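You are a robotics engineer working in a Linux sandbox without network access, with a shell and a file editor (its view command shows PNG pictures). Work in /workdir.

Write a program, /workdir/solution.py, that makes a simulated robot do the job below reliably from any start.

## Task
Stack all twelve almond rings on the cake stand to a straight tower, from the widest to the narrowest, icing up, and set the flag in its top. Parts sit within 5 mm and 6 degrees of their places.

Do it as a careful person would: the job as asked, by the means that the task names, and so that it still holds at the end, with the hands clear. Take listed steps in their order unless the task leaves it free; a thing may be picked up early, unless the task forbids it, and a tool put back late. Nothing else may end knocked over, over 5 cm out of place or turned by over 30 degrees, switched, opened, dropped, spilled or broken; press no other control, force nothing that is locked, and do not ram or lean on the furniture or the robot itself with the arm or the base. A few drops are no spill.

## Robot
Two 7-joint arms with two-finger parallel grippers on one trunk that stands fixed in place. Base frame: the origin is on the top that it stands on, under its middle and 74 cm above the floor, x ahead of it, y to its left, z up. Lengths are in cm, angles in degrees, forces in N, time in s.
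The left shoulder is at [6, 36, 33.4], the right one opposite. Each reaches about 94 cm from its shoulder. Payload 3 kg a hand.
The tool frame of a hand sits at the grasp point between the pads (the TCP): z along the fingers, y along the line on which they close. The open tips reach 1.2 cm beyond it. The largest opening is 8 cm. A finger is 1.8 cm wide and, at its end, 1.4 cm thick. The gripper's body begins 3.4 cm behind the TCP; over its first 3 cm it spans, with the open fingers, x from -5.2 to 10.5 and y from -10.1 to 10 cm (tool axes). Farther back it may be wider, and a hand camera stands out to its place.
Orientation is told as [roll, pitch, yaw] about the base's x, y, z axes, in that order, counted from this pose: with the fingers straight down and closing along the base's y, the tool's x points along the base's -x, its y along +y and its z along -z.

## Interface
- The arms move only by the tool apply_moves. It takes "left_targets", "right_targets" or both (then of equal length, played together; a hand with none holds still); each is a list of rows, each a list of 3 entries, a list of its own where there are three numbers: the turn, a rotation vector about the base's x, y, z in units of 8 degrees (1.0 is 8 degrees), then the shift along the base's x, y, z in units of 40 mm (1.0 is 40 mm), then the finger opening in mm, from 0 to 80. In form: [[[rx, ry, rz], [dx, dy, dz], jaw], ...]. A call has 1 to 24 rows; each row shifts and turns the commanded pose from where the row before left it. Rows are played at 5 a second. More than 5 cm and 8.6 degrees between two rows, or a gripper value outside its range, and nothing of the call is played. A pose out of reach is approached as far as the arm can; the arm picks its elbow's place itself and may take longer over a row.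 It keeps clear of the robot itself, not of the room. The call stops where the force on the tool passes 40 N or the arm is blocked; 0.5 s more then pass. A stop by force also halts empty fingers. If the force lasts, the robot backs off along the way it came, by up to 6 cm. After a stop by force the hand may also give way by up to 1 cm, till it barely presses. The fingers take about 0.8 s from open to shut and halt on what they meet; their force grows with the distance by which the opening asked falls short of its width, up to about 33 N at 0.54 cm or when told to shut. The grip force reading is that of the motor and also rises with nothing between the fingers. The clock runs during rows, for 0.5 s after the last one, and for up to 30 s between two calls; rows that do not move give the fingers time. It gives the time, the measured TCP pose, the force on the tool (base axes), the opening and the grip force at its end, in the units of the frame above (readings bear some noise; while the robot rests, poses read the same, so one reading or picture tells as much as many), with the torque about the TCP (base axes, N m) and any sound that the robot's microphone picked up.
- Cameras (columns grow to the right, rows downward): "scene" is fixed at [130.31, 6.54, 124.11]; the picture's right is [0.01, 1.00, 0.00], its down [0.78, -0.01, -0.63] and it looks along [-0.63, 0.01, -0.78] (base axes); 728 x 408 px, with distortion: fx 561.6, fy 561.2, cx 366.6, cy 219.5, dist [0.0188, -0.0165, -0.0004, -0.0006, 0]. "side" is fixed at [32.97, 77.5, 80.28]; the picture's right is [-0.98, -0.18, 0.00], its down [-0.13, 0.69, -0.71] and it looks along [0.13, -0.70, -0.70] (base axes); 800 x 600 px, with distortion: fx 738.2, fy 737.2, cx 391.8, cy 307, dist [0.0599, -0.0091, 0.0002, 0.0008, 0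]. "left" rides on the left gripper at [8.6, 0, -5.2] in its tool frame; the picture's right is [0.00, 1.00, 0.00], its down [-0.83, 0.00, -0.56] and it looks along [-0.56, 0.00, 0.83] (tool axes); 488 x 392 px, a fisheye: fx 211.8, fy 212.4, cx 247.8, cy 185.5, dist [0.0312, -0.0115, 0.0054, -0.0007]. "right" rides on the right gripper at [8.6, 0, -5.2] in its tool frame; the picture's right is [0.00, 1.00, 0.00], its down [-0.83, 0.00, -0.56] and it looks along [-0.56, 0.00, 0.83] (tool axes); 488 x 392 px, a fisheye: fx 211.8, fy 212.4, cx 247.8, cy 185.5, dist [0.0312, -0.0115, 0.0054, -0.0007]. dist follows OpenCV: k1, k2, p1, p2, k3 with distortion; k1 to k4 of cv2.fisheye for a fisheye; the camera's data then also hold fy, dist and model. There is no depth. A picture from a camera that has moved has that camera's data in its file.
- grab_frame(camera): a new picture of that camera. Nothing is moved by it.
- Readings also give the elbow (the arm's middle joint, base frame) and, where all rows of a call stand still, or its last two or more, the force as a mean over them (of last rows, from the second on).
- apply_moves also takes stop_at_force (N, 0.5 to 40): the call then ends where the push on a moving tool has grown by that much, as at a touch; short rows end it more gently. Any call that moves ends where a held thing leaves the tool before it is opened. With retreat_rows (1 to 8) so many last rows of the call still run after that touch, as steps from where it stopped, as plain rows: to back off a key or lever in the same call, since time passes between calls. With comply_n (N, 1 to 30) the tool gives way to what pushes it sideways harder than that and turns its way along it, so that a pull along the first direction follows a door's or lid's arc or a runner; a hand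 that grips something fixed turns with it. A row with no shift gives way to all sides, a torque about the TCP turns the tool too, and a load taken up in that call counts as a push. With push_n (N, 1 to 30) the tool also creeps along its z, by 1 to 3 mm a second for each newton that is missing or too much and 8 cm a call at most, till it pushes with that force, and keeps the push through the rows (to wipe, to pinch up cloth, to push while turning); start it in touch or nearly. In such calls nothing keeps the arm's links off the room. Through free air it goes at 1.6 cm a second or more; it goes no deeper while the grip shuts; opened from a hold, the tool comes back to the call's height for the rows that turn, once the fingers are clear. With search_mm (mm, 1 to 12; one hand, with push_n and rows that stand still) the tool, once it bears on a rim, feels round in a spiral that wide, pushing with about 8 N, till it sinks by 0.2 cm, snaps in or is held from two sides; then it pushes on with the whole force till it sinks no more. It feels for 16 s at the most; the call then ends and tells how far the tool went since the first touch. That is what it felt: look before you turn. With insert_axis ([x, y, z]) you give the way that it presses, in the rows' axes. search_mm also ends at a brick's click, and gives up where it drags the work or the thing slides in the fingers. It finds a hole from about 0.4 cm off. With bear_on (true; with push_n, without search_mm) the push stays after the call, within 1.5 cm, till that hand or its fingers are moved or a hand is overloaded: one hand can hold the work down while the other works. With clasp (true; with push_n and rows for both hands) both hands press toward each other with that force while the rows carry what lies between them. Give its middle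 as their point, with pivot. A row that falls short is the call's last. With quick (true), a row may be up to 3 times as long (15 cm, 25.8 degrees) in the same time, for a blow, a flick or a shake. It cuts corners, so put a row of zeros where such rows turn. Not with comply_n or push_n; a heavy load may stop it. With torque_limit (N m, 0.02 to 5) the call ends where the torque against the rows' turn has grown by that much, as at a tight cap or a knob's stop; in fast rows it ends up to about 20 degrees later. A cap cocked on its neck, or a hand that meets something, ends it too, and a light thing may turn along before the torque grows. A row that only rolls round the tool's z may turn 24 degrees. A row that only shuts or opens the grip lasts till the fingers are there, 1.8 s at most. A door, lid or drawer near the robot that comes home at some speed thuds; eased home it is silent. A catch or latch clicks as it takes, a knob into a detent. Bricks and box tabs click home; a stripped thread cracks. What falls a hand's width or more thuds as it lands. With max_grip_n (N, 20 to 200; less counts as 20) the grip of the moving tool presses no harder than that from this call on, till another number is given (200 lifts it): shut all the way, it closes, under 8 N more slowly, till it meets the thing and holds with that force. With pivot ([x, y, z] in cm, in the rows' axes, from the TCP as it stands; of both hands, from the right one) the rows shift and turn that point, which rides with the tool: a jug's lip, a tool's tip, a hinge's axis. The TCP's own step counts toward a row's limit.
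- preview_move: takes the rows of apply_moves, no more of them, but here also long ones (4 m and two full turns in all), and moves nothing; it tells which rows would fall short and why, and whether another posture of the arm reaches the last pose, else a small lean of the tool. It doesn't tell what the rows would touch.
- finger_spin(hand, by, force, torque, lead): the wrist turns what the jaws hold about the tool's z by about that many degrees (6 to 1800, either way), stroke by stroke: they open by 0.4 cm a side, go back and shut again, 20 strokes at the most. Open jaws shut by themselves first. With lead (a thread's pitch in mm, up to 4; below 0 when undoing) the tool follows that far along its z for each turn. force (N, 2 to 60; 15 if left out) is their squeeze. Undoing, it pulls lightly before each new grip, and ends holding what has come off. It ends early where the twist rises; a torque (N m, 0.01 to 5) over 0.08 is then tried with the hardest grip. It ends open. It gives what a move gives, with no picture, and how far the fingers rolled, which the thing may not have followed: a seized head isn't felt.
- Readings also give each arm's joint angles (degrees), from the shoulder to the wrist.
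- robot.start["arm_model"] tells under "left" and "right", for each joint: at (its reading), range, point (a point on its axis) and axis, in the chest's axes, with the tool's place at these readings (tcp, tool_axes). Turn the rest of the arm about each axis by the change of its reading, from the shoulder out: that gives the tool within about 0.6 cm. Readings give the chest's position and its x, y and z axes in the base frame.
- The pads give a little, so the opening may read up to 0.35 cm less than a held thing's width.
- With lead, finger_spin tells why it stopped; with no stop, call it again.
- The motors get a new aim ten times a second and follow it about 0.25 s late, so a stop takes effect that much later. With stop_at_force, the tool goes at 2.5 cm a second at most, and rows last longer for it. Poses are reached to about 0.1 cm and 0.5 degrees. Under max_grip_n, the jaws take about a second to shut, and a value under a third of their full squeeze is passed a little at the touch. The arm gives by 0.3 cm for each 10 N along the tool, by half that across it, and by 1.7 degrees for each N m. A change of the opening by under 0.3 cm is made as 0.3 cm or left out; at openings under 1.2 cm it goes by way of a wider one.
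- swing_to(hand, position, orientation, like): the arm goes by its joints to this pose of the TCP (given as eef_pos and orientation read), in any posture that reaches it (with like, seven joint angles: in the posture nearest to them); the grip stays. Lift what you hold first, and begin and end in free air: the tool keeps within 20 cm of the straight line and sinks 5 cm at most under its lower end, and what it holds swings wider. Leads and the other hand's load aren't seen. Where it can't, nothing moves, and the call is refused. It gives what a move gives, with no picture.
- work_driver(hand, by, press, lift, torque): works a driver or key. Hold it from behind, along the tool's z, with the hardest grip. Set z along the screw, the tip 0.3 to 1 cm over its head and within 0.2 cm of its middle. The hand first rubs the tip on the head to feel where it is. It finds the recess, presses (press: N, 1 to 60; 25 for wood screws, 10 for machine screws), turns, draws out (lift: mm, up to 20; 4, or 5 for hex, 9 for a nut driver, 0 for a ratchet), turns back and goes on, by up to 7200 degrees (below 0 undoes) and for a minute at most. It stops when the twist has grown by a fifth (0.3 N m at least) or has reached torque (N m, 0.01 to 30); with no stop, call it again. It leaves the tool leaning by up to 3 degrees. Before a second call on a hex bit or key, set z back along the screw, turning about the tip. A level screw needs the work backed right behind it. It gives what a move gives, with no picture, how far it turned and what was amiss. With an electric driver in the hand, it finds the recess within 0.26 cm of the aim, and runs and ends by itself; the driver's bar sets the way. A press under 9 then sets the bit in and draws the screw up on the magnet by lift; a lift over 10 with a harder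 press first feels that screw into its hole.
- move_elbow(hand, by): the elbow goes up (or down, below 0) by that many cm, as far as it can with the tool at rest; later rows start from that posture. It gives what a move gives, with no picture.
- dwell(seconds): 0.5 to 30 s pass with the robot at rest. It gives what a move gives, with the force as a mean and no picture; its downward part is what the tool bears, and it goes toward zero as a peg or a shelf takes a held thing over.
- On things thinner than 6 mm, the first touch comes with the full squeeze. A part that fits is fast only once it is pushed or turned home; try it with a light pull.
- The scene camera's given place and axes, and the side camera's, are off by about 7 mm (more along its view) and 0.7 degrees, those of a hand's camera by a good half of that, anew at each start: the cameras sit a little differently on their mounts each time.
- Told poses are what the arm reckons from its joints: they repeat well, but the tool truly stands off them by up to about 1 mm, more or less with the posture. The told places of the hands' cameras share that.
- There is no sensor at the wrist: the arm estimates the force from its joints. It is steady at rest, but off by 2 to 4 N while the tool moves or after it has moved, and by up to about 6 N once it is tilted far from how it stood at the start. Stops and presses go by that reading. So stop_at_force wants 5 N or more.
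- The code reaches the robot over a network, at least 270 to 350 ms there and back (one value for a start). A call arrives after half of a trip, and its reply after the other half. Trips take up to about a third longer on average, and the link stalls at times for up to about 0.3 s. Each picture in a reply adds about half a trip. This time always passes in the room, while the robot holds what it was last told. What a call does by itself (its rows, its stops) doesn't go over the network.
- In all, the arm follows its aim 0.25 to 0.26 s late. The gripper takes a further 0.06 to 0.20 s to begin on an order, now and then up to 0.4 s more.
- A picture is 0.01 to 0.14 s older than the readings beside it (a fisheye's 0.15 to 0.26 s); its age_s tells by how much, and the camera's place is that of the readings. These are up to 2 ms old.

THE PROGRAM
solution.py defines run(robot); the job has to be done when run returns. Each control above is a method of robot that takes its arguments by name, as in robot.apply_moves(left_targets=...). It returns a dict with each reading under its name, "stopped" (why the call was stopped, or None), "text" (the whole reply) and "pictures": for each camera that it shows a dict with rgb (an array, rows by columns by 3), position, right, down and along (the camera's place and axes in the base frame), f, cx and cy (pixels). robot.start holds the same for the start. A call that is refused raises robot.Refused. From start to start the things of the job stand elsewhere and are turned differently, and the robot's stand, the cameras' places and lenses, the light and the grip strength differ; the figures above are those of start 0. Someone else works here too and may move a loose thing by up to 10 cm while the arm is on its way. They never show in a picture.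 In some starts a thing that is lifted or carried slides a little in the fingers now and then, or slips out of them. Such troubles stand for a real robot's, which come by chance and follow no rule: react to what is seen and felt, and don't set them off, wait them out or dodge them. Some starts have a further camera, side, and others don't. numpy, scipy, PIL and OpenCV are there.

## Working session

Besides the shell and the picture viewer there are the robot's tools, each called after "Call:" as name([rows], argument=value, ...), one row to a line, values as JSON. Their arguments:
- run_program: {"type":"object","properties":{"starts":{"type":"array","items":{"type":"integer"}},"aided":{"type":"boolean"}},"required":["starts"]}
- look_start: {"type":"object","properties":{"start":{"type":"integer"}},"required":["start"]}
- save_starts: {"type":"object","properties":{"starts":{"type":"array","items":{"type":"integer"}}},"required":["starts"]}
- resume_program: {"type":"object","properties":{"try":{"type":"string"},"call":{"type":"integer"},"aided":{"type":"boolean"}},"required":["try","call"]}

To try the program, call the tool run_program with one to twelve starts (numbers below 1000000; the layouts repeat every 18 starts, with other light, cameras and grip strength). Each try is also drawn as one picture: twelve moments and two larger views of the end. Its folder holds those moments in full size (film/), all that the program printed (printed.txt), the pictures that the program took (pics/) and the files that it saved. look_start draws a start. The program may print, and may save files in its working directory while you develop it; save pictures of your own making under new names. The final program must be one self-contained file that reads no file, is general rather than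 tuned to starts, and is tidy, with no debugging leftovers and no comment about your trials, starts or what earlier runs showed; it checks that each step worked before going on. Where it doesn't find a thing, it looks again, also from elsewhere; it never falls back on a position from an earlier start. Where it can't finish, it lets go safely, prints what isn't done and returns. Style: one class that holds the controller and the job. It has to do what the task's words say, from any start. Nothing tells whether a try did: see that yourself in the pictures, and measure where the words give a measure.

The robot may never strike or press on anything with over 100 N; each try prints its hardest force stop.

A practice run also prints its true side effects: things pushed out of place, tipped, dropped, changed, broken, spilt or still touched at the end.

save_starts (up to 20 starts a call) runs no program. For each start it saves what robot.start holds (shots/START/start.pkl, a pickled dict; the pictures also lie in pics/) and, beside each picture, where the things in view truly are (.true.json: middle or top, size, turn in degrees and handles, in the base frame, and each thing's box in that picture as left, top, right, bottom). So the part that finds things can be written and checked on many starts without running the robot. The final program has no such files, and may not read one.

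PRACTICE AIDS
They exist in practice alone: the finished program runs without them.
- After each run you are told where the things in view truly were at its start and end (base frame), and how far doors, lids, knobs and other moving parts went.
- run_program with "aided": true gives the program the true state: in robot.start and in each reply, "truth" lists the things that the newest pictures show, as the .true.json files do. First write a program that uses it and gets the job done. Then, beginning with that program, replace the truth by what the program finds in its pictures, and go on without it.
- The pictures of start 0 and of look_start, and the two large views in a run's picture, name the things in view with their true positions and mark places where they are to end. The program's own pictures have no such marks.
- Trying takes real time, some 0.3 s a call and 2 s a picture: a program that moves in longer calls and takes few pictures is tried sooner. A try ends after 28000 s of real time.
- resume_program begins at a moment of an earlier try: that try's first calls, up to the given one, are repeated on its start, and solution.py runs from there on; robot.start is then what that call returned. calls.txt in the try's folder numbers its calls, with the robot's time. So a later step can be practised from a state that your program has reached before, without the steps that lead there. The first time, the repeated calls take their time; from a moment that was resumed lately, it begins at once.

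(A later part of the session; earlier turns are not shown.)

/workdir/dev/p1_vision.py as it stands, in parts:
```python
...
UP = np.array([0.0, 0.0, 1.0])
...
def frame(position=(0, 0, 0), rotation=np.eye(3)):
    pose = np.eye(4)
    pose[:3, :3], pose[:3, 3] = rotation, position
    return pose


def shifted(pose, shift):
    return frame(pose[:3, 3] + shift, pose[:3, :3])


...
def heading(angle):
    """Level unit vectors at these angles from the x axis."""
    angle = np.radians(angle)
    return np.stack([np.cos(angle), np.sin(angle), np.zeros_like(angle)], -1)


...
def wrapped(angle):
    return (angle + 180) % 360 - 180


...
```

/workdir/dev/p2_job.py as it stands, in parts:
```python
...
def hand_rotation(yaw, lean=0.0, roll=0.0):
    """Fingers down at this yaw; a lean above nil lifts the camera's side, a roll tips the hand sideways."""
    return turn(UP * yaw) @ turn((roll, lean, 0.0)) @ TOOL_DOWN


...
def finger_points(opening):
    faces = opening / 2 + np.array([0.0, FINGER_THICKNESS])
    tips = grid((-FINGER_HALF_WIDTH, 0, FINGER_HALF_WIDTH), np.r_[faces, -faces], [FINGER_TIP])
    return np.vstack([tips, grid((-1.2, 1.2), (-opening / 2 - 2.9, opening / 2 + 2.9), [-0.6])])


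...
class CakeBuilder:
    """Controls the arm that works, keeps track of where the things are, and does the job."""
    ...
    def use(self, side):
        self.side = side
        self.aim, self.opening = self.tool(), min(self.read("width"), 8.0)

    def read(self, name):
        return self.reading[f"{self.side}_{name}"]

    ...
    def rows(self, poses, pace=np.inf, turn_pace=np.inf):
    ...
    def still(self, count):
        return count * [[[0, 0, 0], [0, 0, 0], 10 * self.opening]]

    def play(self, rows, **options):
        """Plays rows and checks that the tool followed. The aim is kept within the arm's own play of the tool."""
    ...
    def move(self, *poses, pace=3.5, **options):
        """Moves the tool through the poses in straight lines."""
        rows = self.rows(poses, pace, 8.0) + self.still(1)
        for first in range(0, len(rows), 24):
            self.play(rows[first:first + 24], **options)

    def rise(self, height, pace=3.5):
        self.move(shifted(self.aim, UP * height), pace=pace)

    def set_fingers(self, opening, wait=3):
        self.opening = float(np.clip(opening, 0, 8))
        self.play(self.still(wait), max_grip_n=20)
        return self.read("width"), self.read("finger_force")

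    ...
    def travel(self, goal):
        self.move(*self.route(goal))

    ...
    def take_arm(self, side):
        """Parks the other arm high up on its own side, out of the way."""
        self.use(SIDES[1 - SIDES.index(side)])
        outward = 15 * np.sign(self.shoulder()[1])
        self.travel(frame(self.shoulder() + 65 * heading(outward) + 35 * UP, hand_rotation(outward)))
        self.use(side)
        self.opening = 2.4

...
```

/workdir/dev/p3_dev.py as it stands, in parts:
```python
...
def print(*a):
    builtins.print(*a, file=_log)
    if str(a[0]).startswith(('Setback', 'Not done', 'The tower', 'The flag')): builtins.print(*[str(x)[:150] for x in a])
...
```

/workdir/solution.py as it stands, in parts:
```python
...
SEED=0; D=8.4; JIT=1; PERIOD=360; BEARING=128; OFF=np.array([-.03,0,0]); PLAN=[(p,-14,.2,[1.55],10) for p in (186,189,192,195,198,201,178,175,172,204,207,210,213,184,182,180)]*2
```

```bash
cd /workdir/dev; sed -n 380,724p p2_job.py; cat p3_dev.py e15.py
```

```text
                view = self.look_down_at(spot, 30 + RING_HEIGHT * max(0, len(self.tower) - 8))
                self.note_all(view)
                if name in DIAMETERS and name in self.last_seen:
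                    self.note_fallen_ring(view, name, spot)
        if not self.knows(name):
            self.tries += MOST_TRIES // 2
            raise Setback(f"the search for the {label(name)} found nothing")

    def nearer_arm(self):
        """The arm from which the farthest of the things seen so far is nearest."""
        places = self.last_seen.values()
        return min(SIDES, key=lambda side: max((np.linalg.norm(place - self.shoulder(side)) for place in places), default=0))

    def survey(self):
        """Finds the stand, the rings and the flag, and takes the arm that reaches them best."""
        for side in SIDES:
            self.use(side)
            self.note_all(self.look())
        self.take_arm(self.nearer_arm())
        for name in (STAND, DIAMETERS[0], FLAG):
            self.search(name)
        if self.nearer_arm() != self.side:
            self.take_arm(self.nearer_arm())

    def calibrate(self):
        """Finds how the camera sits on its mount, from looks at the stand out of several directions."""
        sightings, stand = [], self.stand
        for twist, lean, roll, aside in ((80, 0, 0, 0), (45, 34, 0, 5), (20, 15, 20, -5),
                                         (-20, 15, -20, 5), (-60, 34, 0, -5), (-100, 5, 0, 0)):
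            rotation = hand_rotation(self.easy_yaw(stand[:3, 3]) + twist, lean, roll)
            pose = frame(stand[:3, 3] + rotation @ (-19 * CAMERA_AXIS - CAMERA + (0, aside, 0)), rotation)
            if self.hand_room(pose[None])[0] > 2 and self.in_reach(pose):
                self.travel(pose)
                score, seen = find_stand(self.look(), stand[:3, 3], 3)
                if score > STAND_SEEN:
                    sightings.append((self.view, 0, trace(self.view, stand_pattern(), seen, 2)))
        if len(sightings) < 4:
            self.stand = None
            raise Setback("the stand wasn't seen often enough to check the camera")
        mount, (stand,), error = fit_mount(np.zeros(6), [stand], sightings)
        if error > 0.6:
            self.stand = None
            raise Setback("the looks at the stand don't agree")
        self.mounts[self.side], self.stand = mount, frame((*stand[:2, 3], STAND_TOP))

    def follow_stand(self, view):
        """Checks the stand's place in a picture, and takes the tower along if it has been moved."""
        screens = self.tower + self.load_screens()
        score, pose = fit_stand(view, self.stand, screens)
        if score < STAND_FOLLOWED:
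            score, pose = find_stand(view, self.stand[:3, 3], 12)
        if score < STAND_FOLLOWED:
            raise Setback("the stand isn't to be seen")
        shift = (pose[:3, 3] - self.stand[:3, 3]) * (1, 1, 0)
        if np.linalg.norm(shift) > 0.2:
            self.stand = shifted(self.stand, shift)
            self.tower = [(diameter, shifted(pose, shift)) for diameter, pose in self.tower]

    def load_screens(self):
        return [(self.load.name, self.tool() @ self.load.pose)] if self.load and self.load.name != FLAG else []

    # ------------------------------------------------------------ rings

    def plan_grip(self, diameter, ring):
        """The tool pose and the opening with which a ring is best taken where it lies."""
        poses, choices = (levelled(ring) if tilt_of(ring) < 3 else ring) @ ring_grips(diameter), ring_openings(diameter)
        obstacles = self.obstacles(without=diameter)
        common = self.effort(poses) + 8 * tightness(clearance(poses, body_points(), obstacles), 0.5, 3)
        costs = np.array([common + cost + 3 * tightness(clearance(poses, finger_points(opening), obstacles), least, 0.5)
                          + 8 * rim_risk(self.view, poses, opening, diameter, ring) for opening, least, cost in choices])
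        index = self.first_in_reach(costs.min(0), lambda index: [backed(poses[index], OVERLOOK), poses[index]])
        return poses[index], choices[costs[:, index].argmin()][0]

    def approach_ring(self, diameter):
        """Brings the open fingers to just above a ring, looking on the way; gives its pose and the grip's."""
        looked = False
        for _ in range(8):
            if diameter not in self.loose:
                self.search(diameter)
                looked = False
            ring = self.loose[diameter][1]
            grip, self.opening = self.plan_grip(diameter, ring)
            if not looked or level_distance(grip, self.tool()) > 12:
                self.travel(backed(grip, OVERLOOK))
                self.note_all(self.look(), 22)
                looked = True
                continue
            self.travel(shifted(grip, UP * HOVER))
            score, seen = refit_ring(self.look(), diameter, ring)
            if score > RING_FOLLOWED and np.linalg.norm(seen[:3, 3] - ring[:3, 3]) < 0.6:
                return seen, shifted(grip, seen[:3, 3] - ring[:3, 3])
            looked = False
        raise Setback(f"the {label(diameter)} couldn't be made out")

    def grip_ring(self, diameter):
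        """Shuts the fingers on a ring with a light force, and checks that it is between them."""
        opening = held_width(diameter) - GRIP_FORCE / PAD_STIFFNESS
        for _ in range(4):
            width, force = self.set_fingers(opening, 4)
            if width < held_width(diameter) - 0.45:
                break
            if 0.65 * GRIP_FORCE < force < 1.8 * GRIP_FORCE:
                return
            self.set_fingers(opening + 0.35, 2)
            opening += (force - GRIP_FORCE) / PAD_STIFFNESS * 0.7
        raise Setback(f"the fingers didn't get a light hold of the {label(diameter)}")

    def see_held_ring(self):
        """Measures how the ring lies in the fingers."""
        view, diameter = self.look(), self.load.name
        expected = view.tool @ self.load.pose
        score, pose = refit_ring(view, diameter, expected)
        if score < RING_CLEAR:
            score, pose = max((score, pose), find_ring(view, diameter, tipped(expected, (0, 10, 20, 30)), 2.5),
                              key=lambda fit: fit[0])
        if score < RING_FOLLOWED or self.read("finger_force") < 2:
            raise Setback(f"the {label(diameter)} isn't in the fingers")
        self.load.pose = np.linalg.inv(view.tool) @ pose

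    def pick_ring(self, diameter):
        ring, grip = self.approach_ring(diameter)
        try:
            if self.opening < held_width(diameter) + 0.4:
                self.move(shifted(grip, UP * 0.85), pace=0.3, stop_at_force=8)
                self.set_fingers(held_width(diameter) + 1.2)
                self.set_fingers(held_width(diameter) + 0.6, 2)
            self.move(grip, pace=0.4, stop_at_force=8)
        except Setback:
            self.snags += [(x, y, 0, 0.1, z + 0.3) for x, y, z in placed(self.tool(), finger_points(self.opening)[:12])]
            raise
        self.grip_ring(diameter)
        del self.loose[diameter]
        self.take_up(diameter, ring_points(diameter), ring)
        self.rise(3.0, pace=1.5)
        self.see_held_ring()

    def take_up(self, name, points, pose):
        tool = self.tool()
        self.load = SimpleNamespace(name=name, points=points, pose=np.linalg.inv(tool) @ pose, taken_at=tool)

    def tool_for(self, place, yaw):
        """The tool pose near this yaw at which the load stands upright at a position."""
        upright = levelled(frame(rotation=hand_rotation(yaw, *hand_angles(self.tool()[:3, :3])[1:]) @ self.load.pose[:3, :3]))
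        return shifted(upright, place) @ np.linalg.inv(self.load.pose)

    def carry_to(self, place, height, see_load):
        """Carries the load to a height above the position that place() gives, and lines it up by sight."""
        yaws = np.arange(0.0, 360, 15)
        poses = np.array([self.tool_for(place(), yaw) for yaw in yaws])
        costs = self.effort(poses) + 8 * tightness(clearance(poses, body_points(), self.obstacles()), 0.5, 3)
        yaw = yaws[self.first_in_reach(costs, lambda index: [shifted(poses[index], UP * height), poses[index]])]
        self.travel(self.tool_for(place() + UP * height, yaw))
        for _ in range(5):
            see_load()
            self.follow_stand(self.view)
            goal, tool = self.tool_for(place() + UP * height, yaw), self.tool()
            if np.linalg.norm(goal[:3, 3] - tool[:3, 3]) < 0.4 and np.linalg.norm(turn_between(tool[:3, :3], goal[:3, :3])) < 3:
                return shifted(goal, -UP * height)
            self.travel(goal)
        raise Setback("the load doesn't line up with its place")

    def tower_top(self):
        return self.stand[:3, 3] + UP * RING_HEIGHT * len(self.tower)

    def place_ring(self):
        diameter = self.load.name
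        goal = self.carry_to(lambda: self.tower_top() + UP * RING_HEIGHT / 2, HEAD_ROOM + 0.2, self.see_held_ring)
        self.move(shifted(goal, UP * 0.6), pace=0.6)
        with suppress(Setback):
            self.move(shifted(goal, UP * 0.04), pace=0.3, stop_at_force=8)
        ring = self.release()
        self.rise(4.0, pace=2)
        score, ring = refit_ring(self.look(), diameter, ring)
        self.follow_stand(self.view)
        if score < RING_FOLLOWED or not self.note_top_ring(len(self.tower), ring):
            raise Setback(f"the {label(diameter)} doesn't sit right")

    def note_top_ring(self, level, ring):
        """Records a ring that is seen at this level as the tower's top if it sits right, else as loose."""
        diameter = DIAMETERS[level]
        error = np.linalg.norm(ring[:3, 3] - self.stand[:3, 3] - UP * RING_HEIGHT * (level + 0.5))
        print(f"The {label(diameter)} sits {error:.2f} cm and {tilt_of(ring):.1f} degrees off its place.")
        del self.tower[level:]
        self.loose.pop(diameter, None)
        if error < PLACE_TOLERANCE and tilt_of(ring) < 3.5:
            self.tower.append((diameter, ring))
        else:
            self.loose[diameter] = RING_CLEAR, ring
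        return len(self.tower) > level

    def check_tower(self):
        """Looks whether a ring has come to lie on the tower, or its top ring has been pushed out of place."""
        view = self.look_down_at(self.stand[:3, 3], self.tower_top()[2] + 17)
        self.follow_stand(view)
        fits = []
        for level in range(max(len(self.tower) - 1, 0), min(len(self.tower) + 1, len(DIAMETERS))):
            seat = shifted(self.stand, UP * RING_HEIGHT * (level + 0.5))
            fits.append((*find_ring(view, DIAMETERS[level], tipped(seat, (0, 10, 20)), 5, least_shown=0.6), level))
        score, ring, level = max(fits, key=lambda fit: fit[0])
        if score > RING_CLEAR:
            self.note_top_ring(level, ring)

    # ------------------------------------------------------------ flag

    def look_at(self, point, yaws, distance=20):
        """Takes a slanting picture of a point, at the first of these yaws that is clear and in reach."""
        rotations = [hand_rotation(yaw, lean) for lean in (0, 15) for yaw in yaws]
        poses = np.array([frame(point - rotation @ (distance * CAMERA_AXIS + CAMERA), rotation) for rotation in rotations])
        costs = 0.2 * np.arange(len(poses)) + self.strain(poses) + 5 * tightness(self.hand_room(poses), 1.5, 3)
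        self.travel(poses[self.first_in_reach(costs, lambda index: [poses[index]])])
        return self.look()

    def measure_flag(self, near):
        """The flag's pose from looks out of two directions."""
        views, outlines = [], []
        along = bearing(near[:3, 0])
        for angle in (50, 130):
            view = self.look_at(near[:3, 3] + 2 * UP, along + angle + np.array([0, 180, 20, 200, -20, 160]))
            blobs = [blob for blob in pink_blobs(view) if np.linalg.norm(blob[0] - near[:3, 3]) < 13]
            if not blobs:
                raise Setback("the flag isn't to be seen")
            views.append(view)
            outlines.append((view, blobs[0][1]))
        pose, error = fit_marzipan(outlines, frame(blobs[0][0]), (9, 9, 9))
        rotation, score = fit_cloth(views, pose[:3, 3], upright=True)
        if error > 2 or score < CLOTH_SEEN:
            raise Setback("the flag couldn't be made out")
        self.flag = SimpleNamespace(pose=frame(pose[:3, 3], rotation), cloth_score=score)
        self.last_seen[FLAG] = pose[:3, 3]
        return self.flag.pose

    def see_marzipan(self, expected, spread):
        """The flag's pose near an expected one, from a new picture; None where it isn't there."""
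        for middle, outline in pink_blobs(self.look()):
            if np.linalg.norm(middle - expected[:3, 3]) < 3:
                return fit_marzipan([(self.view, outline)], expected, spread)[0]
        return None

    def see_held_flag(self):
        pose = self.see_marzipan(self.tool() @ self.load.pose, (1, 1, 0.05))
        if pose is None:
            raise Setback("the flag isn't in the fingers")
        self.load.pose = np.linalg.inv(self.tool()) @ pose

    def pick_flag(self):
        self.search(FLAG)
        flag = self.measure_flag(self.flag.pose)
        poses = flag @ flag_grips()
        costs = self.strain(poses) + 8 * tightness(clearance(poses, body_points(), self.obstacles(FLAG)), 0.5, 3)
        grip = poses[self.first_in_reach(costs, lambda index: [backed(poses[index], 5), poses[index]])]
        self.opening = 2.6
        self.travel(backed(grip, 5))
        seen = self.see_marzipan(flag, (1, 1, 0.01))
        if seen is None or level_distance(seen, flag) > 0.6:
            raise Setback("the flag isn't where it was")
        grip = shifted(grip, seen[:3, 3] - flag[:3, 3])
        self.move(backed(grip, 4), grip, pace=0.5, stop_at_force=8)
        self.set_fingers(0, 8)
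        self.flag = None
        self.take_up(FLAG, flag_points(), seen)
        self.rise(3.0, pace=1.0)
        self.see_held_flag()

    def place_flag(self):
        def seat():
            return self.tower_top() + UP * (PEG_TIP - PEG_SINKS)

        goal = self.carry_to(seat, PEG_SINKS + HEAD_ROOM + 0.2, self.see_held_flag)
        self.move(shifted(goal, UP * (PEG_SINKS + 0.4)), pace=0.6)
        with suppress(Setback):
            self.move(shifted(goal, UP * 0.04), pace=0.3, stop_at_force=6)
        self.flag = SimpleNamespace(pose=self.release(), cloth_score=1.0)
        self.move(backed(self.aim, 5), pace=1.5)
        flag = self.measure_flag(self.flag.pose)
        error = flag[:3, 3] - seat()
        print(f"The flag sits {np.linalg.norm(error):.2f} cm off its place.")
        if np.linalg.norm(error) > 0.45:
            raise Setback("the flag doesn't sit right")
        self.flag_is_set = True

    # ------------------------------------------------------------ the whole job

    def holds(self):
        """Whether the fingers still press on their load."""
        return self.read("finger_force") > 1.5 and self.read("width") > 0.12

    def release(self):
        """Opens the fingers, and gives the pose in which the load was left."""
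        name, pose = self.load.name, self.tool() @ self.load.pose
        self.load, self.last_seen[name] = None, pose[:3, 3]
        self.set_fingers(2.6 if name == FLAG else held_width(name) + 0.8, 4)
        return pose

    def put_back(self):
        """Sets the load down where it was taken from."""
        self.travel(shifted(self.load.taken_at, UP * 3))
        with suppress(Setback):
            self.move(self.load.taken_at, pace=0.4, stop_at_force=8)
        self.release()
        self.rise(6.0)

    def recover(self, last):
        """Gets clear after a setback. A load that is still held gets a second try before it is put back."""
        if self.load and not self.holds():
            self.release()
        if self.load is None:
            self.set_fingers(max(self.opening, self.read("width") + 0.5))
        self.rise(2.0 if self.load else 6.0, pace=2)
        if self.load and (last or self.tries % 2 == 0):
            self.put_back()
        if self.load is None and self.stand is not None and not last:
            self.check_tower()

    def next_step(self):
        if self.stand is None:
            self.survey()
            self.calibrate()
        elif len(self.tower) < len(DIAMETERS):
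            if self.load is None:
                self.pick_ring(DIAMETERS[len(self.tower)])
            self.place_ring()
        else:
            if self.load is None:
                self.pick_flag()
            self.place_flag()

    def build(self):
        setbacks = 0
        while not self.flag_is_set and self.tries < MOST_TRIES and setbacks < 4 * MOST_TRIES:
            try:
                self.next_step()
                self.tries = 0
            except (Setback, self.robot.Refused) as setback:
                print(f"Setback: {setback}.")
                self.tries, setbacks = self.tries + 1, setbacks + 1
                with suppress(Setback, self.robot.Refused):
                    self.recover(last=self.tries >= MOST_TRIES or setbacks == 4 * MOST_TRIES)
        if self.flag_is_set:
            print("The tower stands and the flag is set.")
        else:
            print(f"Not done: {len(DIAMETERS) - len(self.tower)} rings aren't stacked, and the flag isn't set.")


def run(robot):
    CakeBuilder(robot).build()


# ---- development harness
import pickle, time, traceback, builtins
CALL_LIMIT, TIME_LIMIT, T0 = 2500, 1500, time.time()
_log = open('log.txt', 'w', buffering=1)
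def print(*a):
    builtins.print(*a, file=_log)
    if str(a[0]).startswith(('Setback', 'Not done', 'The tower', 'The flag')): builtins.print(*[str(x)[:150] for x in a])
class Spy:
    def __init__(s, robot):
        s.r = robot; s.start = robot.start; s.Refused = robot.Refused; s.n = 0; s.last = robot.start; s.truth = {}; s.previews = 0; s.calls = 0
    def note(s, o):
        for t in o.get('truth', []) or []:
            if 'size' not in t or t['size'][0] > 20: continue
            k = round(t['size'][0], 1); old = s.truth.get(k)
            if old and (np.abs(np.subtract(old['centre'], t['centre'])).max() > 0.25 or abs(old.get('tilt', 0) - t.get('tilt', 0)) > 2):
                print('      TRUE', k, old['centre'], '->', t['centre'], 'tilt', t.get('tilt'), 'yaw', t['yaw'])
            s.truth[k] = t
    def moved(s, o, h, what):
        s.last = o; s.note(o); s.calls += 1
        if s.calls > CALL_LIMIT or time.time() - T0 > TIME_LIMIT: raise SystemError('harness limit')
        if o['stopped'] or o.get('heard') or 'short' in o['text']: print('   !!', o['clock'], o['stopped'], '| heard', o.get('heard'), '|', o['text'].split('\n')[0][:400])
        print('      mv#%d t%.0f' % (s.calls, o['clock']), what, o[h + '_eef_pos'], o[h + '_orientation'], 'w', o[h + '_width'], o[h + '_finger_force'], 'F', o[h + '_force'], 'q', np.round(o[h + '_joint angles']).astype(int).tolist(), 'pv', s.previews)
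        s.previews = 0
        return o
    def apply_moves(s, **k):
        h = 'left' if 'left_targets' in k else 'right'
        return s.moved(s.r.apply_moves(**k), h, len(k[h + '_targets']))
    def swing_to(s, **k): return s.moved(s.r.swing_to(**k), k['hand'], 'swing')
    def move_elbow(s, **k): return s.moved(s.r.move_elbow(**k), k['hand'], 'elbow')
    def preview_move(s, **k):
        s.previews += 1; s.calls += 1; o = s.r.preview_move(**k)
        if 'every row is in reach' not in o['text'] and s.previews < 4: print('      pv', o['text'][:260].replace('\n', ' '))
        return o
    def grab_frame(s, camera):
        o = s.r.grab_frame(camera=camera); s.note(o); s.calls += 1
        d = dict(pic=o['pictures'][camera], cam=camera, mount=s.job.mounts.get(camera), read={k: v for k, v in s.last.items() if k not in ('pictures', 'text', 'truth')}, truth=o.get('truth'),
                 tower=list(s.job.tower), stand=s.job.stand, load=s.job.load and dict(vars(s.job.load)), tag=[f.name for f in traceback.extract_stack()[-5:-2]])
        pickle.dump(d, open('snap%03d.pkl' % s.n, 'wb')); print('      snap', s.n, d['tag'][-2:]); s.n += 1
        return o
    def __getattr__(s, n): return getattr(s.r, n)
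def _logged(f):
    def g(view, *a, **k):
        o = f(view, *a, **k); who = traceback.extract_stack()[-2].name
        if who not in ('note_rings', 'find_ring'): print('   ', who, f.__name__, round(o[0], 2), o[1] is not None and (o[1][:3, 3].round(2), round(tilt_of(o[1]), 1)))
        return o
    return g
refit_ring, find_ring, find_stand = map(_logged, (refit_ring, find_ring, find_stand))
class DevBuilder(CakeBuilder):
    def note_all(self, *a, **k):
        super().note_all(*a, **k)
        print('      seen', ' '.join('%s(%.1f,%.1f)' % (D, *p[:2, 3]) for D, (r, p) in sorted(self.loose.items(), reverse=True)), '| stand', self.stand is not None and self.stand[:2, 3].round(1), '| flag', self.flag and (self.flag.pose[:3, 3].round(1), round(bearing(self.flag.pose[:3, 0])), round(self.flag.cloth_score, 2)))
    def calibrate(self):
        super().calibrate(); print('mount', self.mounts[self.side].round(2))
    def follow_stand(self, view):
        old = self.stand; super().follow_stand(view)
        if old is not self.stand: print('   STAND moved', (self.stand - old)[:3, 3].round(2))
    def pick_flag(self):
        print('== flag'); super().pick_flag()
    def pick_ring(self, D):
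        print('== ring', D); super().pick_ring(D)
def run(robot):
    spy = Spy(robot); spy.job = DevBuilder(spy); t = time.process_time()
    try: spy.job.build()
    except SystemError: builtins.print('HARNESS LIMIT')
    print('cpu', time.process_time() - t)
import time
def run(robot):
    s = CakeBuilder.__new__(CakeBuilder); s.robot = robot; s.reading = robot.start; s.use('left')
    rng = np.random.default_rng(SEED); T0 = time.time()
    def thing(o): return next(t for t in o['truth'] if 'size' in t and abs(t['size'][0] - D) < .01)
    t = thing(robot.start)
    for phase, lean, tip, stages, n in PLAN:
        out = []
        for k in range(n):
            ph = phase + rng.uniform(-JIT, JIT); b = t['yaw'] + ph
            b += PERIOD * round(wrapped(BEARING - b) / PERIOD)
            R = hand_rotation(b + 90, lean); z = .4 + tip - (finger_points(0)[:12] @ R[2]).min()
            g = frame(np.r_[t['centre'][:2], z] + OFF + heading(b) * (D - 1.68) / 2 + rng.uniform(-.04, .04, 3), R)
            s.opening = 2.48; rows = s.still(1) + s.rows([shifted(s.aim, UP * .1), g], 5, 5) + s.still(1)
            for st in stages: s.opening = st; rows += s.still(2)
            try: s.play(rows, max_grip_n=20)
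            except Setback as e: pass
            rel = (b - t['yaw']) % 360
            if s.reading.get('heard') or s.reading['stopped']: print(phase, lean, tip, stages, 'BROKE at', k, 'rel %.0f' % rel, s.reading.get('heard'), np.round(out[-4:], 2).tolist()); return
            y = t['yaw']; t = thing(s.reading); out.append((rel, s.read('width'), s.read('finger_force'), t['yaw'] - y))
        print(phase, lean, tip, stages, 'ok', n, 'w %.3f F %.1f turn %.1f' % tuple(np.mean(out, 0)[1:]))
        if time.time() - T0 > 1200: return
```

```bash
cd /workdir/dev; cat p1_vision.py p2_job.py e15.py > ../solution.py; echo 'SEED=1; D=8.4; JIT=1.5; PERIOD=360/14; BEARING=135; OFF=np.array([-.03,0,0]); PLAN=[(p,-14,.2,[1.55],40) for p in (15,12,18,9,21,6,24,2,2,2)]' >> ../solution.py; grep -n "mv#20[0-3]" -A3 ../runs/024_start6/log.txt | cut -c1-250 | head -20; ls ../runs | tail -5
```

```text
277:      mv#201 t329 5 [16.73, -24.38, 2.06] [0.1, -14.0, -142.4] w 2.49 0.0 F [1.2, 2.3, 3.5] q [60, 41, 18, 115, 4, 20, -73] pv 0
278-      TRUE 8.4 [18.8, -27.0, 1.1] -> [1506.1, -148.5, -6073.3] tilt 0 yaw -58.0
279-   !! 331.3 stopped in row 3 (left hand): the held thing left the tool; the commanded pose is now the measured one | heard crash | clock: 331.3
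280:      mv#202 t331 4 [16.87, -24.89, 3.13] [0.5, -13.6, -142.7] w 1.56 0.0 F [1.8, 2.1, 2.1] q [61, 40, 17, 114, 4, 21, -72] pv 0
281-Setback: the move was cut short (stopped in row 3 (left hand): the held thing left the tool; the commanded pose is now the measured one).
282:      mv#203 t333 3 [16.86, -24.91, 3.14] [0.5, -13.6, -142.6] w 2.04 0.1 F [2.0, 1.3, 1.6] q [61, 40, 18, 114, 4, 21, -72] pv 0
283-      mv#204 t335 5 [16.84, -24.93, 9.09] [0.5, -13.6, -142.6] w 2.04 0.0 F [0.6, 1.0, 3.9] q [59, 32, 20, 117, 4, 27, -71] pv 0
284-      mv#206 t339 16 [37.19, 0.32, 21.71] [0.1, 20.0, -88.8] w 2.04 0.0 F [0.6, 0.9, 3.7] q [55, 5, -2, 128, -13, 64, -28] pv 1
285-      snap 54 ['check_tower', 'look_down_at']
024_start5
024_start6
024_start8
025_start6
026_start6
```

Call:
resume_program(try="024_start6", call=201, aided=true)

```text
start 6: the program ran to its end; ended at 918 s after 400 calls; force stops 0; side effects: none; picture: runs/027_start6/film.png
truly, at the start (base frame, cm): china cake stand middle [37.1, 6.7, 1.7], turned 45.0 degrees; almond ring middle [8.8, -15.1, 1.1], turned 47.0 degrees; almond ring middle [57.5, 37.3, 1.1], turned 90.0 degrees; almond ring middle [28.8, -13.9, 1.1], turned 121.0 degrees; almond ring middle [61.1, 17.9, 1.1], turned 164.0 degrees; almond ring middle [70.4, 29.4, 1.1], turned -159.0 degrees; almond ring middle [17.0, -2.4, 1.1], turned 62.0 degrees; almond ring middle [47.4, 27.1, 1.1], turned -85.0 degrees; almond ring middle [18.8, -27.0, 1.1], turned -54.0 degrees; almond ring middle [8.8, -15.1, 1.1], turned -17.0 degrees; almond ring middle [57.5, 37.3, 1.1], turned 26.0 degrees; almond ring middle [28.8, -13.9, 1.1], turned 57.0 degrees; almond ring middle [61.1, 17.9, 1.1], turned 100.0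 degrees; marzipan top with flag middle [51.9, 18.9, 4.2], turned 63.0 degrees; almond ring tray middle [58.7, 27.4, 0.7], turned 53.0 degrees
truly, at the end (base frame, cm): china cake stand middle [37.1, 6.7, 1.7], turned 45.0 degrees; almond ring middle [37.1, 6.6, 4.1], turned 76.0 degrees; almond ring middle [37.1, 6.7, 5.4], turned 44.0 degrees; almond ring middle [37.2, 6.6, 6.7], turned 135.0 degrees; almond ring middle [37.1, 6.6, 8.0], turned 126.0 degrees; almond ring middle [37.1, 6.6, 9.3], turned 161.0 degrees; almond ring middle [37.1, 6.7, 10.6], turned 101.0 degrees; almond ring middle [37.1, 6.7, 11.9], turned -120.0 degrees; almond ring middle [17.1, -27.7, 1.1], turned -77.0 degrees; almond ring middle [8.5, -15.4, 1.1], turned -17.0 degrees; almond ring middle [56.3, 37.2, 1.1], turned 28.0 degrees; almond ring middle [29.2, -13.9, 1.1], turned 58.0 degrees; almond ring middle [60.8, 17.6, 1.1], turned 100.0 degrees; marzipan top with flag middle [51.9, 18.9, 4.2], turned 63.0 degrees; almond ring sheet middle [18.3, -14.6, 0.4], turned 47.0 degrees
truly, parts that move: pink cake box left front ear turns from 90 (shut) to 0 (open) degrees: -0 at the start, -0 to -0 on the way, -0 at the end
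15 -14 0.2 [1.55] ok 40 w 2.361 F 1.6 turn -0.6
12 -14 0.2 [1.55] ok 40 w 2.520 F 0.1 turn 0.0
18 -14 0.2 [1.55] ok 40 w 2.520 F 0.1 turn 0.0
9 -14 0.2 [1.55] ok 40 w 2.520 F 0.1 turn 0.0
21 -14 0.2 [1.55] ok 40 w 2.520 F 0.1 turn 0.0
6 -14 0.2 [1.55] ok 40 w 2.520 F 0.1 turn 0.0
24 -14 0.2 [1.55] ok 40 w 2.520 F 0.1 turn 0.0
2 -14 0.2 [1.55] ok 40 w 2.520 F 0.1 turn 0.0
2 -14 0.2 [1.55] ok 40 w 2.520 F 0.1 turn 0.0
2 -14 0.2 [1.55] ok 40 w 2.520 F 0.1 turn 0.0
```

```bash
cd /workdir/dev; cat > e16.py <<'EOF'
def run(robot):
    s = CakeBuilder.__new__(CakeBuilder); s.robot = robot; s.reading = robot.start; s.use('left')
    D = 8.4
    def thing(o): return next(t for t in o['truth'] if 'size' in t and abs(t['size'][0] - D) < .01)
    t = thing(robot.start)
    b = t['yaw'] + 182 + 12
    R = hand_rotation(b + 90, -14); z = .4 + .2 - (finger_points(0)[:12] @ R[2]).min()
    g = frame(np.r_[t['centre'][:2], z] + heading(b) * (D - 1.68) / 2, R)
    s.opening = 2.48; s.move(g, pace=.5)
    print(s.set_fingers(1.55, 4), s.reading.get('heard'))
    s.rise(4)
    c = np.r_[thing(s.reading)['centre'][:2], 0]
    d = np.array([20., -3, 0]) - c
    h = s.aim
    s.move(shifted(h, d)); s.move(shifted(h, d - UP * 3.97), pace=.5)
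    s.set_fingers(2.48, 4)
    print(thing(s.reading), s.reading['left_eef_pos'], s.reading['left_orientation'])
EOF
cat p1_vision.py p2_job.py e16.py > ../solution.py
```

```text
(no output)
```

Call:
resume_program(try="024_start6", call=201, aided=true)

```text
start 6: the program ran to its end; ended at 341 s after 6 calls; force stops 0; side effects: none; picture: runs/028_start6/film.png
truly, at the start (base frame, cm): china cake stand middle [37.1, 6.7, 1.7], turned 45.0 degrees; almond ring middle [8.8, -15.1, 1.1], turned 47.0 degrees; almond ring middle [57.5, 37.3, 1.1], turned 90.0 degrees; almond ring middle [28.8, -13.9, 1.1], turned 121.0 degrees; almond ring middle [61.1, 17.9, 1.1], turned 164.0 degrees; almond ring middle [70.4, 29.4, 1.1], turned -159.0 degrees; almond ring middle [17.0, -2.4, 1.1], turned 62.0 degrees; almond ring middle [47.4, 27.1, 1.1], turned -85.0 degrees; almond ring middle [18.8, -27.0, 1.1], turned -54.0 degrees; almond ring middle [8.8, -15.1, 1.1], turned -17.0 degrees; almond ring middle [57.5, 37.3, 1.1], turned 26.0 degrees; almond ring middle [28.8, -13.9, 1.1], turned 57.0 degrees; almond ring middle [61.1, 17.9, 1.1], turned 100.0 degrees; marzipan top with flag middle [51.9, 18.9, 4.2], turned 63.0 degrees; almond ring tray middle [58.7, 27.4, 0.7], turned 53.0 degrees
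truly, at the end (base frame, cm): china cake stand middle [37.1, 6.7, 1.7], turned 45.0 degrees; almond ring middle [37.1, 6.6, 4.1], turned 76.0 degrees; almond ring middle [37.1, 6.7, 5.4], turned 44.0 degrees; almond ring middle [37.2, 6.6, 6.7], turned 135.0 degrees; almond ring middle [37.1, 6.6, 8.0], turned 126.0 degrees; almond ring middle [37.1, 6.6, 9.3], turned 161.0 degrees; almond ring middle [37.1, 6.7, 10.6], turned 101.0 degrees; almond ring middle [37.1, 6.7, 11.9], turned -120.0 degrees; almond ring middle [20.0, -3.0, 1.1], turned -53.0 degrees; almond ring middle [8.5, -15.4, 1.1], turned -17.0 degrees; almond ring middle [56.3, 37.2, 1.1], turned 28.0 degrees; almond ring middle [29.2, -13.9, 1.1], turned 58.0 degrees; almond ring middle [60.8, 17.6, 1.1], turned 100.0 degrees; marzipan top with flag middle [51.9, 18.9, 4.2], turned 63.0 degrees; almond ring sheet middle [18.3, -14.6, 0.4], turned 47.0 degrees; pink cake box left front ear middle [26.4, -7.2, -35.9], turned to -0.0 degrees (shut 90.0, open 0.0)
truly, parts that move: pink cake box left front ear turns from 90 (shut) to 0 (open) degrees: -0 at the start, -0 to -0 on the way, -0 at the end
(1.71, 9.5) None
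{'name': 'almond ring', 'centre': [20.0, -3.0, 1.1], 'size': [8.4, 8.4, 1.3], 'yaw': -53.0, 'tilt': 0, 'foot_top_z': [0.4, 1.7]} [17.58, -0.75, 2.02] [0.0, -13.9, -130.2]
```

```bash
cd /workdir/dev; tail -3 ../runs/028_start6/calls.txt | cut -c1-200; python3 - <<'EOF'
s=open('e15.py').read()
s=s.replace("            y = t['yaw']; t","            if s.read('width') > 2.2 and stages[-1] < 2: print('not closed', s.reading['text'][:300]); return\n            y = t['yaw']; t")
open('e15.py','w').write(s)
EOF
cat p1_vision.py p2_job.py e15.py > ../solution.py; echo 'SEED=1; D=8.4; JIT=1.5; PERIOD=360/14; BEARING=135; OFF=np.array([-.0,0,0]); PLAN=[(p,-14,.2,[1.55],40) for p in (15,12,18,9,21,6,24,2,2,2)]' >> ../solution.py
```

```text
205 336.8 s apply_moves
206 339.4 s apply_moves
207 341.3 s apply_moves
```

Call:
resume_program(try="028_start6", call=207, aided=true)

```text
start 6: the program ran to its end; ended at 449 s after 38 calls; force stops 0; side effects: none; picture: runs/029_start6/film.png
truly, at the start (base frame, cm): china cake stand middle [37.1, 6.7, 1.7], turned 45.0 degrees; almond ring middle [8.8, -15.1, 1.1], turned 47.0 degrees; almond ring middle [57.5, 37.3, 1.1], turned 90.0 degrees; almond ring middle [28.8, -13.9, 1.1], turned 121.0 degrees; almond ring middle [61.1, 17.9, 1.1], turned 164.0 degrees; almond ring middle [70.4, 29.4, 1.1], turned -159.0 degrees; almond ring middle [17.0, -2.4, 1.1], turned 62.0 degrees; almond ring middle [47.4, 27.1, 1.1], turned -85.0 degrees; almond ring middle [18.8, -27.0, 1.1], turned -54.0 degrees; almond ring middle [8.8, -15.1, 1.1], turned -17.0 degrees; almond ring middle [57.5, 37.3, 1.1], turned 26.0 degrees; almond ring middle [28.8, -13.9, 1.1], turned 57.0 degrees; almond ring middle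 [61.1, 17.9, 1.1], turned 100.0 degrees; marzipan top with flag middle [51.9, 18.9, 4.2], turned 63.0 degrees; almond ring tray middle [58.7, 27.4, 0.7], turned 53.0 degrees
truly, at the end (base frame, cm): china cake stand middle [37.1, 6.7, 1.7], turned 45.0 degrees; almond ring middle [37.1, 6.6, 4.1], turned 76.0 degrees; almond ring middle [37.1, 6.7, 5.4], turned 44.0 degrees; almond ring middle [37.2, 6.6, 6.7], turned 135.0 degrees; almond ring middle [37.1, 6.6, 8.0], turned 126.0 degrees; almond ring middle [37.1, 6.6, 9.3], turned 161.0 degrees; almond ring middle [37.1, 6.7, 10.6], turned 101.0 degrees; almond ring middle [37.1, 6.7, 11.9], turned -120.0 degrees; almond ring middle [14.0, -6.7, 1.1], turned -152.0 degrees; almond ring middle [8.5, -15.4, 1.1], turned -17.0 degrees; almond ring middle [56.3, 37.2, 1.1], turned 28.0 degrees; almond ring middle [29.2, -13.9, 1.1], turned 58.0 degrees; almond ring middle [60.8, 17.6, 1.1], turned 100.0 degrees; marzipan top with flag middle [51.9, 18.9, 4.2], turned 63.0 degrees; almond ring sheet middle [18.3, -14.6, 0.4], turned 47.0 degrees; pink cake box left front ear middle [26.4, -7.2, -35.9], turned to -0.0 degrees (shut 90.0, open 0.0)
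truly, parts that move: pink cake box left front ear turns from 90 (shut) to 0 (open) degrees: -0 at the start, -0 to -0 on the way, -0 at the end
15 -14 0.2 [1.55] BROKE at 37 rel 298 None [[273.56, 1.68, 6.6, -3.0], [272.43, 1.68, 9.9, -3.0], [270.87, 1.71, 9.8, -3.0], [272.16, 1.71, 6.8, -3.0]]
```

```bash
cd /workdir/dev; cat > e15.py <<'EOF'
import time
def run(robot):
    s = CakeBuilder.__new__(CakeBuilder); s.robot = robot; s.reading = robot.start; s.use('left')
    rng = np.random.default_rng(SEED); T0 = time.time()
    def thing(o): return next((t for t in o['truth'] if 'size' in t and abs(t['size'][0] - D) < .01), None)
    t = thing(robot.start); home = np.array(t['centre'])
    for phase, jit, lean, tip, centred, stages, n in PLAN:
        out = []
        for k in range(n):
            ph = phase + rng.uniform(-jit, jit); b = t['yaw'] + ph
            b += PERIOD * round(wrapped(BEARING - b) / PERIOD)
            R = hand_rotation(b + 90, lean); z = .4 + tip - (finger_points(0)[:12] @ R[2]).min()
            noise = rng.uniform(-.04, .04, 3)
            g = frame(np.r_[t['centre'][:2], z] + heading(b) * (D - 1.68) / 2 + noise, R)
            if centred: g = shifted(g, -(R[:, 2] * (1.05 - z) / R[2, 2]) * (1, 1, 0))
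            s.opening = 2.48; rows = s.still(1) + s.rows([shifted(s.aim, UP * .1), g], 5, 5) + s.still(1)
            for st in stages: s.opening = st; rows += s.still(3)
            try: s.play(rows, max_grip_n=20)
            except Setback as e: pass
            rel = (b - t['yaw']) % 360
            if s.reading.get('heard') or s.reading['stopped']: print(phase, lean, tip, centred, stages, 'STOP at', k, 'rel %.0f' % rel, 'mod %.1f' % (rel % PERIOD), noise.round(2), s.reading.get('heard'), s.reading['stopped'][:60], np.round(out[-2:], 2).tolist()); return
            if s.read('width') > 2.2 and stages[-1] < 2: print('not closed', s.reading['text'][:300]); return
            y = t['yaw']; t = thing(s.reading); out.append((rel, s.read('width'), s.read('finger_force'), wrapped(t['yaw'] - y)))
            d = (home - t['centre']) * (1, 1, 0)
            if np.linalg.norm(d) > 1.2:
                s.move(shifted(s.aim, UP * .4), shifted(s.aim, d + UP * .4), shifted(s.aim, d + UP * .03), pace=1); t = thing(s.reading)
        print(phase, jit, lean, tip, centred, stages, 'ok', n, 'w %.3f F %.1f turn %.1f' % tuple(np.mean(out, 0)[1:]), 'Fmax', np.max(out, 0)[2])
        if time.time() - T0 > 1500: return
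EOF
cat p1_vision.py p2_job.py e15.py > ../solution.py; echo 'SEED=1; D=8.4; PERIOD=360/14; BEARING=135; PLAN=[(p,1.5,-14,.2,0,[1.55],40) for p in (12,18,9,21,6,24,2,2,2)]' >> ../solution.py
```

```text
(no output)
```

Call:
resume_program(try="028_start6", call=207, aided=true)

```text
start 6: the program crashed; ended at 411 s after 24 calls; force stops 0; side effects: ringcake ring7 broken; bit~0/0 is still touched; picture: runs/030_start6/film.png
truly, at the start (base frame, cm): china cake stand middle [37.1, 6.7, 1.7], turned 45.0 degrees; almond ring middle [8.8, -15.1, 1.1], turned 47.0 degrees; almond ring middle [57.5, 37.3, 1.1], turned 90.0 degrees; almond ring middle [28.8, -13.9, 1.1], turned 121.0 degrees; almond ring middle [61.1, 17.9, 1.1], turned 164.0 degrees; almond ring middle [70.4, 29.4, 1.1], turned -159.0 degrees; almond ring middle [17.0, -2.4, 1.1], turned 62.0 degrees; almond ring middle [47.4, 27.1, 1.1], turned -85.0 degrees; almond ring middle [18.8, -27.0, 1.1], turned -54.0 degrees; almond ring middle [8.8, -15.1, 1.1], turned -17.0 degrees; almond ring middle [57.5, 37.3, 1.1], turned 26.0 degrees; almond ring middle [28.8, -13.9, 1.1], turned 57.0 degrees; almond ring middle [61.1, 17.9, 1.1], turned 100.0 degrees; marzipan top with flag middle [51.9, 18.9, 4.2], turned 63.0 degrees; almond ring tray middle [58.7, 27.4, 0.7], turned 53.0 degrees
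truly, at the end (base frame, cm): china cake stand middle [37.1, 6.7, 1.7], turned 45.0 degrees; almond ring middle [37.1, 6.6, 4.1], turned 76.0 degrees; almond ring middle [37.1, 6.7, 5.4], turned 44.0 degrees; almond ring middle [37.2, 6.6, 6.7], turned 135.0 degrees; almond ring middle [37.1, 6.6, 8.0], turned 126.0 degrees; almond ring middle [37.1, 6.6, 9.3], turned 161.0 degrees; almond ring middle [37.1, 6.7, 10.6], turned 101.0 degrees; almond ring middle [37.1, 6.7, 11.9], turned -120.0 degrees; almond ring middle [1506.1, -148.5, -6073.3], turned -105.0 degrees; almond ring middle [8.5, -15.4, 1.1], turned -17.0 degrees; almond ring middle [56.3, 37.2, 1.1], turned 28.0 degrees; almond ring middle [29.4, -14.0, 1.1], turned 56.0 degrees; almond ring middle [60.8, 17.6, 1.1], turned 100.0 degrees; marzipan top with flag middle [51.9, 18.9, 4.2], turned 63.0 degrees; almond ring sheet middle [18.3, -14.6, 0.4], turned 47.0 degrees; pink cake box left front ear middle [26.4, -7.2, -35.9], turned to -0.0 degrees (shut 90.0, open 0.0)
truly, parts that move: pink cake box left front ear turns from 90 (shut) to 0 (open) degrees: -0 at the start, -0 to -0 on the way, -0 at the end
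Traceback (most recent call last):
  File "solution.py", line 1310, in run
    if s.reading.get('heard') or s.reading['stopped']: print(phase, lean, tip, centred, stages, 'STOP at', k, 'rel %.0f' % rel, 'mod %.1f' % (rel % PERIOD), noise.round(2), s.reading.get('heard'), s.reading['stopped'][:60], np.round(out[-2:], 2).tolist()); return
                                                                                                                                                                                                     ~~~~~~~~~~~~~~~~~~~~^^^^^
TypeError: 'NoneType' object is not subscriptable
```

```bash
cd /workdir/dev; sed -i "s/s.reading\['stopped'\]\[:60\]/str(s.reading['stopped'])[:60]/" e15.py
cat p1_vision.py p2_job.py e15.py > ../solution.py; echo 'SEED=2; D=8.4; PERIOD=360/14; BEARING=135; PLAN=[(0,180,0,.2,1,[1.55],100)]*4' >> ../solution.py
```

```text
(no output)
```

Call:
resume_program(try="028_start6", call=207, aided=true)

```text
start 6: the program ran to its end; ended at 375 s after 10 calls; force stops 1, the hardest at 63 N; side effects: ringcake ring7 broken; ringcake sheet is still touched; picture: runs/031_start6/film.png
truly, at the start (base frame, cm): china cake stand middle [37.1, 6.7, 1.7], turned 45.0 degrees; almond ring middle [8.8, -15.1, 1.1], turned 47.0 degrees; almond ring middle [57.5, 37.3, 1.1], turned 90.0 degrees; almond ring middle [28.8, -13.9, 1.1], turned 121.0 degrees; almond ring middle [61.1, 17.9, 1.1], turned 164.0 degrees; almond ring middle [70.4, 29.4, 1.1], turned -159.0 degrees; almond ring middle [17.0, -2.4, 1.1], turned 62.0 degrees; almond ring middle [47.4, 27.1, 1.1], turned -85.0 degrees; almond ring middle [18.8, -27.0, 1.1], turned -54.0 degrees; almond ring middle [8.8, -15.1, 1.1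], turned -17.0 degrees; almond ring middle [57.5, 37.3, 1.1], turned 26.0 degrees; almond ring middle [28.8, -13.9, 1.1], turned 57.0 degrees; almond ring middle [61.1, 17.9, 1.1], turned 100.0 degrees; marzipan top with flag middle [51.9, 18.9, 4.2], turned 63.0 degrees; almond ring tray middle [58.7, 27.4, 0.7], turned 53.0 degrees
truly, at the end (base frame, cm): china cake stand middle [37.1, 6.7, 1.7], turned 45.0 degrees; almond ring middle [37.1, 6.6, 4.1], turned 76.0 degrees; almond ring middle [37.1, 6.7, 5.4], turned 44.0 degrees; almond ring middle [37.2, 6.6, 6.7], turned 135.0 degrees; almond ring middle [37.1, 6.6, 8.0], turned 126.0 degrees; almond ring middle [37.1, 6.6, 9.3], turned 161.0 degrees; almond ring middle [37.1, 6.7, 10.6], turned 101.0 degrees; almond ring middle [37.1, 6.7, 11.9], turned -120.0 degrees; almond ring middle [1506.1, -148.5, -6073.3], turned -54.0 degrees; almond ring middle [8.5, -15.2, 2.1], turned -17.0 degrees; almond ring middle [56.3, 37.2, 1.1], turned 28.0 degrees; almond ring middle [29.1, -13.2, 1.6], turned 59.0 degrees; almond ring middle [60.8, 17.6, 1.1], turned 100.0 degrees; marzipan top with flag middle [51.9, 18.9, 4.2], turned 63.0 degrees; almond ring sheet middle [17.4, -13.3, 1.2], turned 50.0 degrees; pink cake box left front ear middle [26.4, -7.2, -35.9], turned to -0.0 degrees (shut 90.0, open 0.0)
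truly, parts that move: pink cake box left front ear turns from 90 (shut) to 0 (open) degrees: -0 at the start, -0 to -0 on the way, -0 at the end
0 0 0.2 1 [1.55] STOP at 9 rel 186 mod 6.0 [ 0.01  0.03 -0.  ] crash stopped in row 8 (left hand): the force on the tool passed i [[192.88, 1.71, 7.2, -1.0], [193.3, 1.68, 6.7, 1.0]]
```

```bash
cd /workdir/dev; sed -i "s/rows += s.still(3)/rows += s.still(3 if st else 6)/" e15.py
cat p1_vision.py p2_job.py e15.py > ../solution.py; echo 'SEED=2; D=8.4; PERIOD=360/14; BEARING=135; PLAN=[(0,180,0,.2,1,[0],50)]*6' >> ../solution.py
```

```text
(no output)
```

Call:
resume_program(try="028_start6", call=207, aided=true)

```text
start 6: the program ran to its end; ended at 1595 s after 314 calls; force stops 0; side effects: ringcake ring7 is still touched; picture: runs/032_start6/film.png
truly, at the start (base frame, cm): china cake stand middle [37.1, 6.7, 1.7], turned 45.0 degrees; almond ring middle [8.8, -15.1, 1.1], turned 47.0 degrees; almond ring middle [57.5, 37.3, 1.1], turned 90.0 degrees; almond ring middle [28.8, -13.9, 1.1], turned 121.0 degrees; almond ring middle [61.1, 17.9, 1.1], turned 164.0 degrees; almond ring middle [70.4, 29.4, 1.1], turned -159.0 degrees; almond ring middle [17.0, -2.4, 1.1], turned 62.0 degrees; almond ring middle [47.4, 27.1, 1.1], turned -85.0 degrees; almond ring middle [18.8, -27.0, 1.1], turned -54.0 degrees; almond ring middle [8.8, -15.1, 1.1], turned -17.0 degrees; almond ring middle [57.5, 37.3, 1.1], turned 26.0 degrees; almond ring middle [28.8, -13.9, 1.1], turned 57.0 degrees; almond ring middle [61.1, 17.9, 1.1], turned 100.0 degrees; marzipan top with flag middle [51.9, 18.9, 4.2], turned 63.0 degrees; almond ring tray middle [58.7, 27.4, 0.7], turned 53.0 degrees
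truly, at the end (base frame, cm): china cake stand middle [37.1, 6.7, 1.7], turned 45.0 degrees; almond ring middle [37.1, 6.6, 4.1], turned 76.0 degrees; almond ring middle [37.1, 6.7, 5.4], turned 44.0 degrees; almond ring middle [37.2, 6.6, 6.7], turned 135.0 degrees; almond ring middle [37.1, 6.6, 8.0], turned 126.0 degrees; almond ring middle [37.1, 6.6, 9.3], turned 161.0 degrees; almond ring middle [37.1, 6.7, 10.6], turned 101.0 degrees; almond ring middle [37.1, 6.7, 11.9], turned -120.0 degrees; almond ring middle [20.1, -2.3, 1.1], turned 69.0 degrees; almond ring middle [8.5, -15.4, 1.1], turned -17.0 degrees; almond ring middle [56.3, 37.2, 1.1], turned 28.0 degrees; almond ring middle [29.2, -13.9, 1.1], turned 58.0 degrees; almond ring middle [60.8, 17.6, 1.1], turned 100.0 degrees; marzipan top with flag middle [51.9, 18.9, 4.2], turned 63.0 degrees; almond ring sheet middle [18.3, -14.6, 0.4], turned 47.0 degrees; pink cake box left front ear middle [26.4, -7.2, -35.9], turned to -0.0 degrees (shut 90.0, open 0.0)
truly, parts that move: pink cake box left front ear turns from 90 (shut) to 0 (open) degrees: -0 at the start, -0 to -0 on the way, -0 at the end
0 180 0 0.2 1 [0] ok 50 w 1.633 F 18.2 turn 0.2 Fmax 21.7
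0 180 0 0.2 1 [0] ok 50 w 1.616 F 18.1 turn 0.3 Fmax 21.7
0 180 0 0.2 1 [0] ok 50 w 1.617 F 17.9 turn 0.5 Fmax 21.6
0 180 0 0.2 1 [0] ok 50 w 1.631 F 18.0 turn 0.3 Fmax 21.8
0 180 0 0.2 1 [0] ok 50 w 1.629 F 18.1 turn 0.7 Fmax 21.2
0 180 0 0.2 1 [0] ok 50 w 1.636 F 18.0 turn 0.5 Fmax 21.8
```

```bash
cd /workdir/dev; cat > e17.py <<'EOF'
import time
def run(robot):
    s = CakeBuilder(robot); s.take_arm('left')
    rng = np.random.default_rng(SEED)
    things = {round(t['size'][0], 1): t for t in robot.start['truth'] if t['name'] == 'almond ring'}
    for D, bear in ((9.2, 90), (8.4, 120)):
        if D not in things: print(D, 'not listed'); continue
        t = things[D]; first = True; out = []
        for cap in [20] * 8 + [22, 22, 24, 24, 26, 26, 28, 28, 30, 30, 33, 33, 36, 40]:
            b = bear + rng.uniform(-10, 10)
            R = hand_rotation(b + (90 if D == 8.4 else -90), 0)
            g = frame(np.r_[t['centre'][:2], 1.8] + heading(b) * (D - 1.68) / 2, R)
            s.opening = 2.48
            try:
                if first:
                    s.travel(shifted(g, UP * 20)); s.move(shifted(g, UP * 2)); first = False
                    s.move(g, pace=.5, stop_at_force=8)
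                s.play(s.still(2) + s.rows([g], 5, 5) + s.still(1))
                s.opening = 0; s.play(s.still(6), max_grip_n=cap)
            except Setback as e: print(str(e)[:80])
            if s.reading.get('heard') or s.reading['stopped']: print(D, 'broke at cap', cap, out[-3:]); break
            out.append(s.read('finger_force'))
            t = next(u for u in s.reading['truth'] if u['name'] == 'almond ring' and abs(u['size'][0] - D) < .01)
        else: print(D, 'never broke', out[-6:])
        s.opening = 2.48
        with suppress(Setback): s.play(s.still(3))
        with suppress(Setback): s.rise(15)
EOF
cat p1_vision.py p2_job.py e17.py > ../solution.py; echo 'SEED=2' >> ../solution.py
```

```text
(no output)
```

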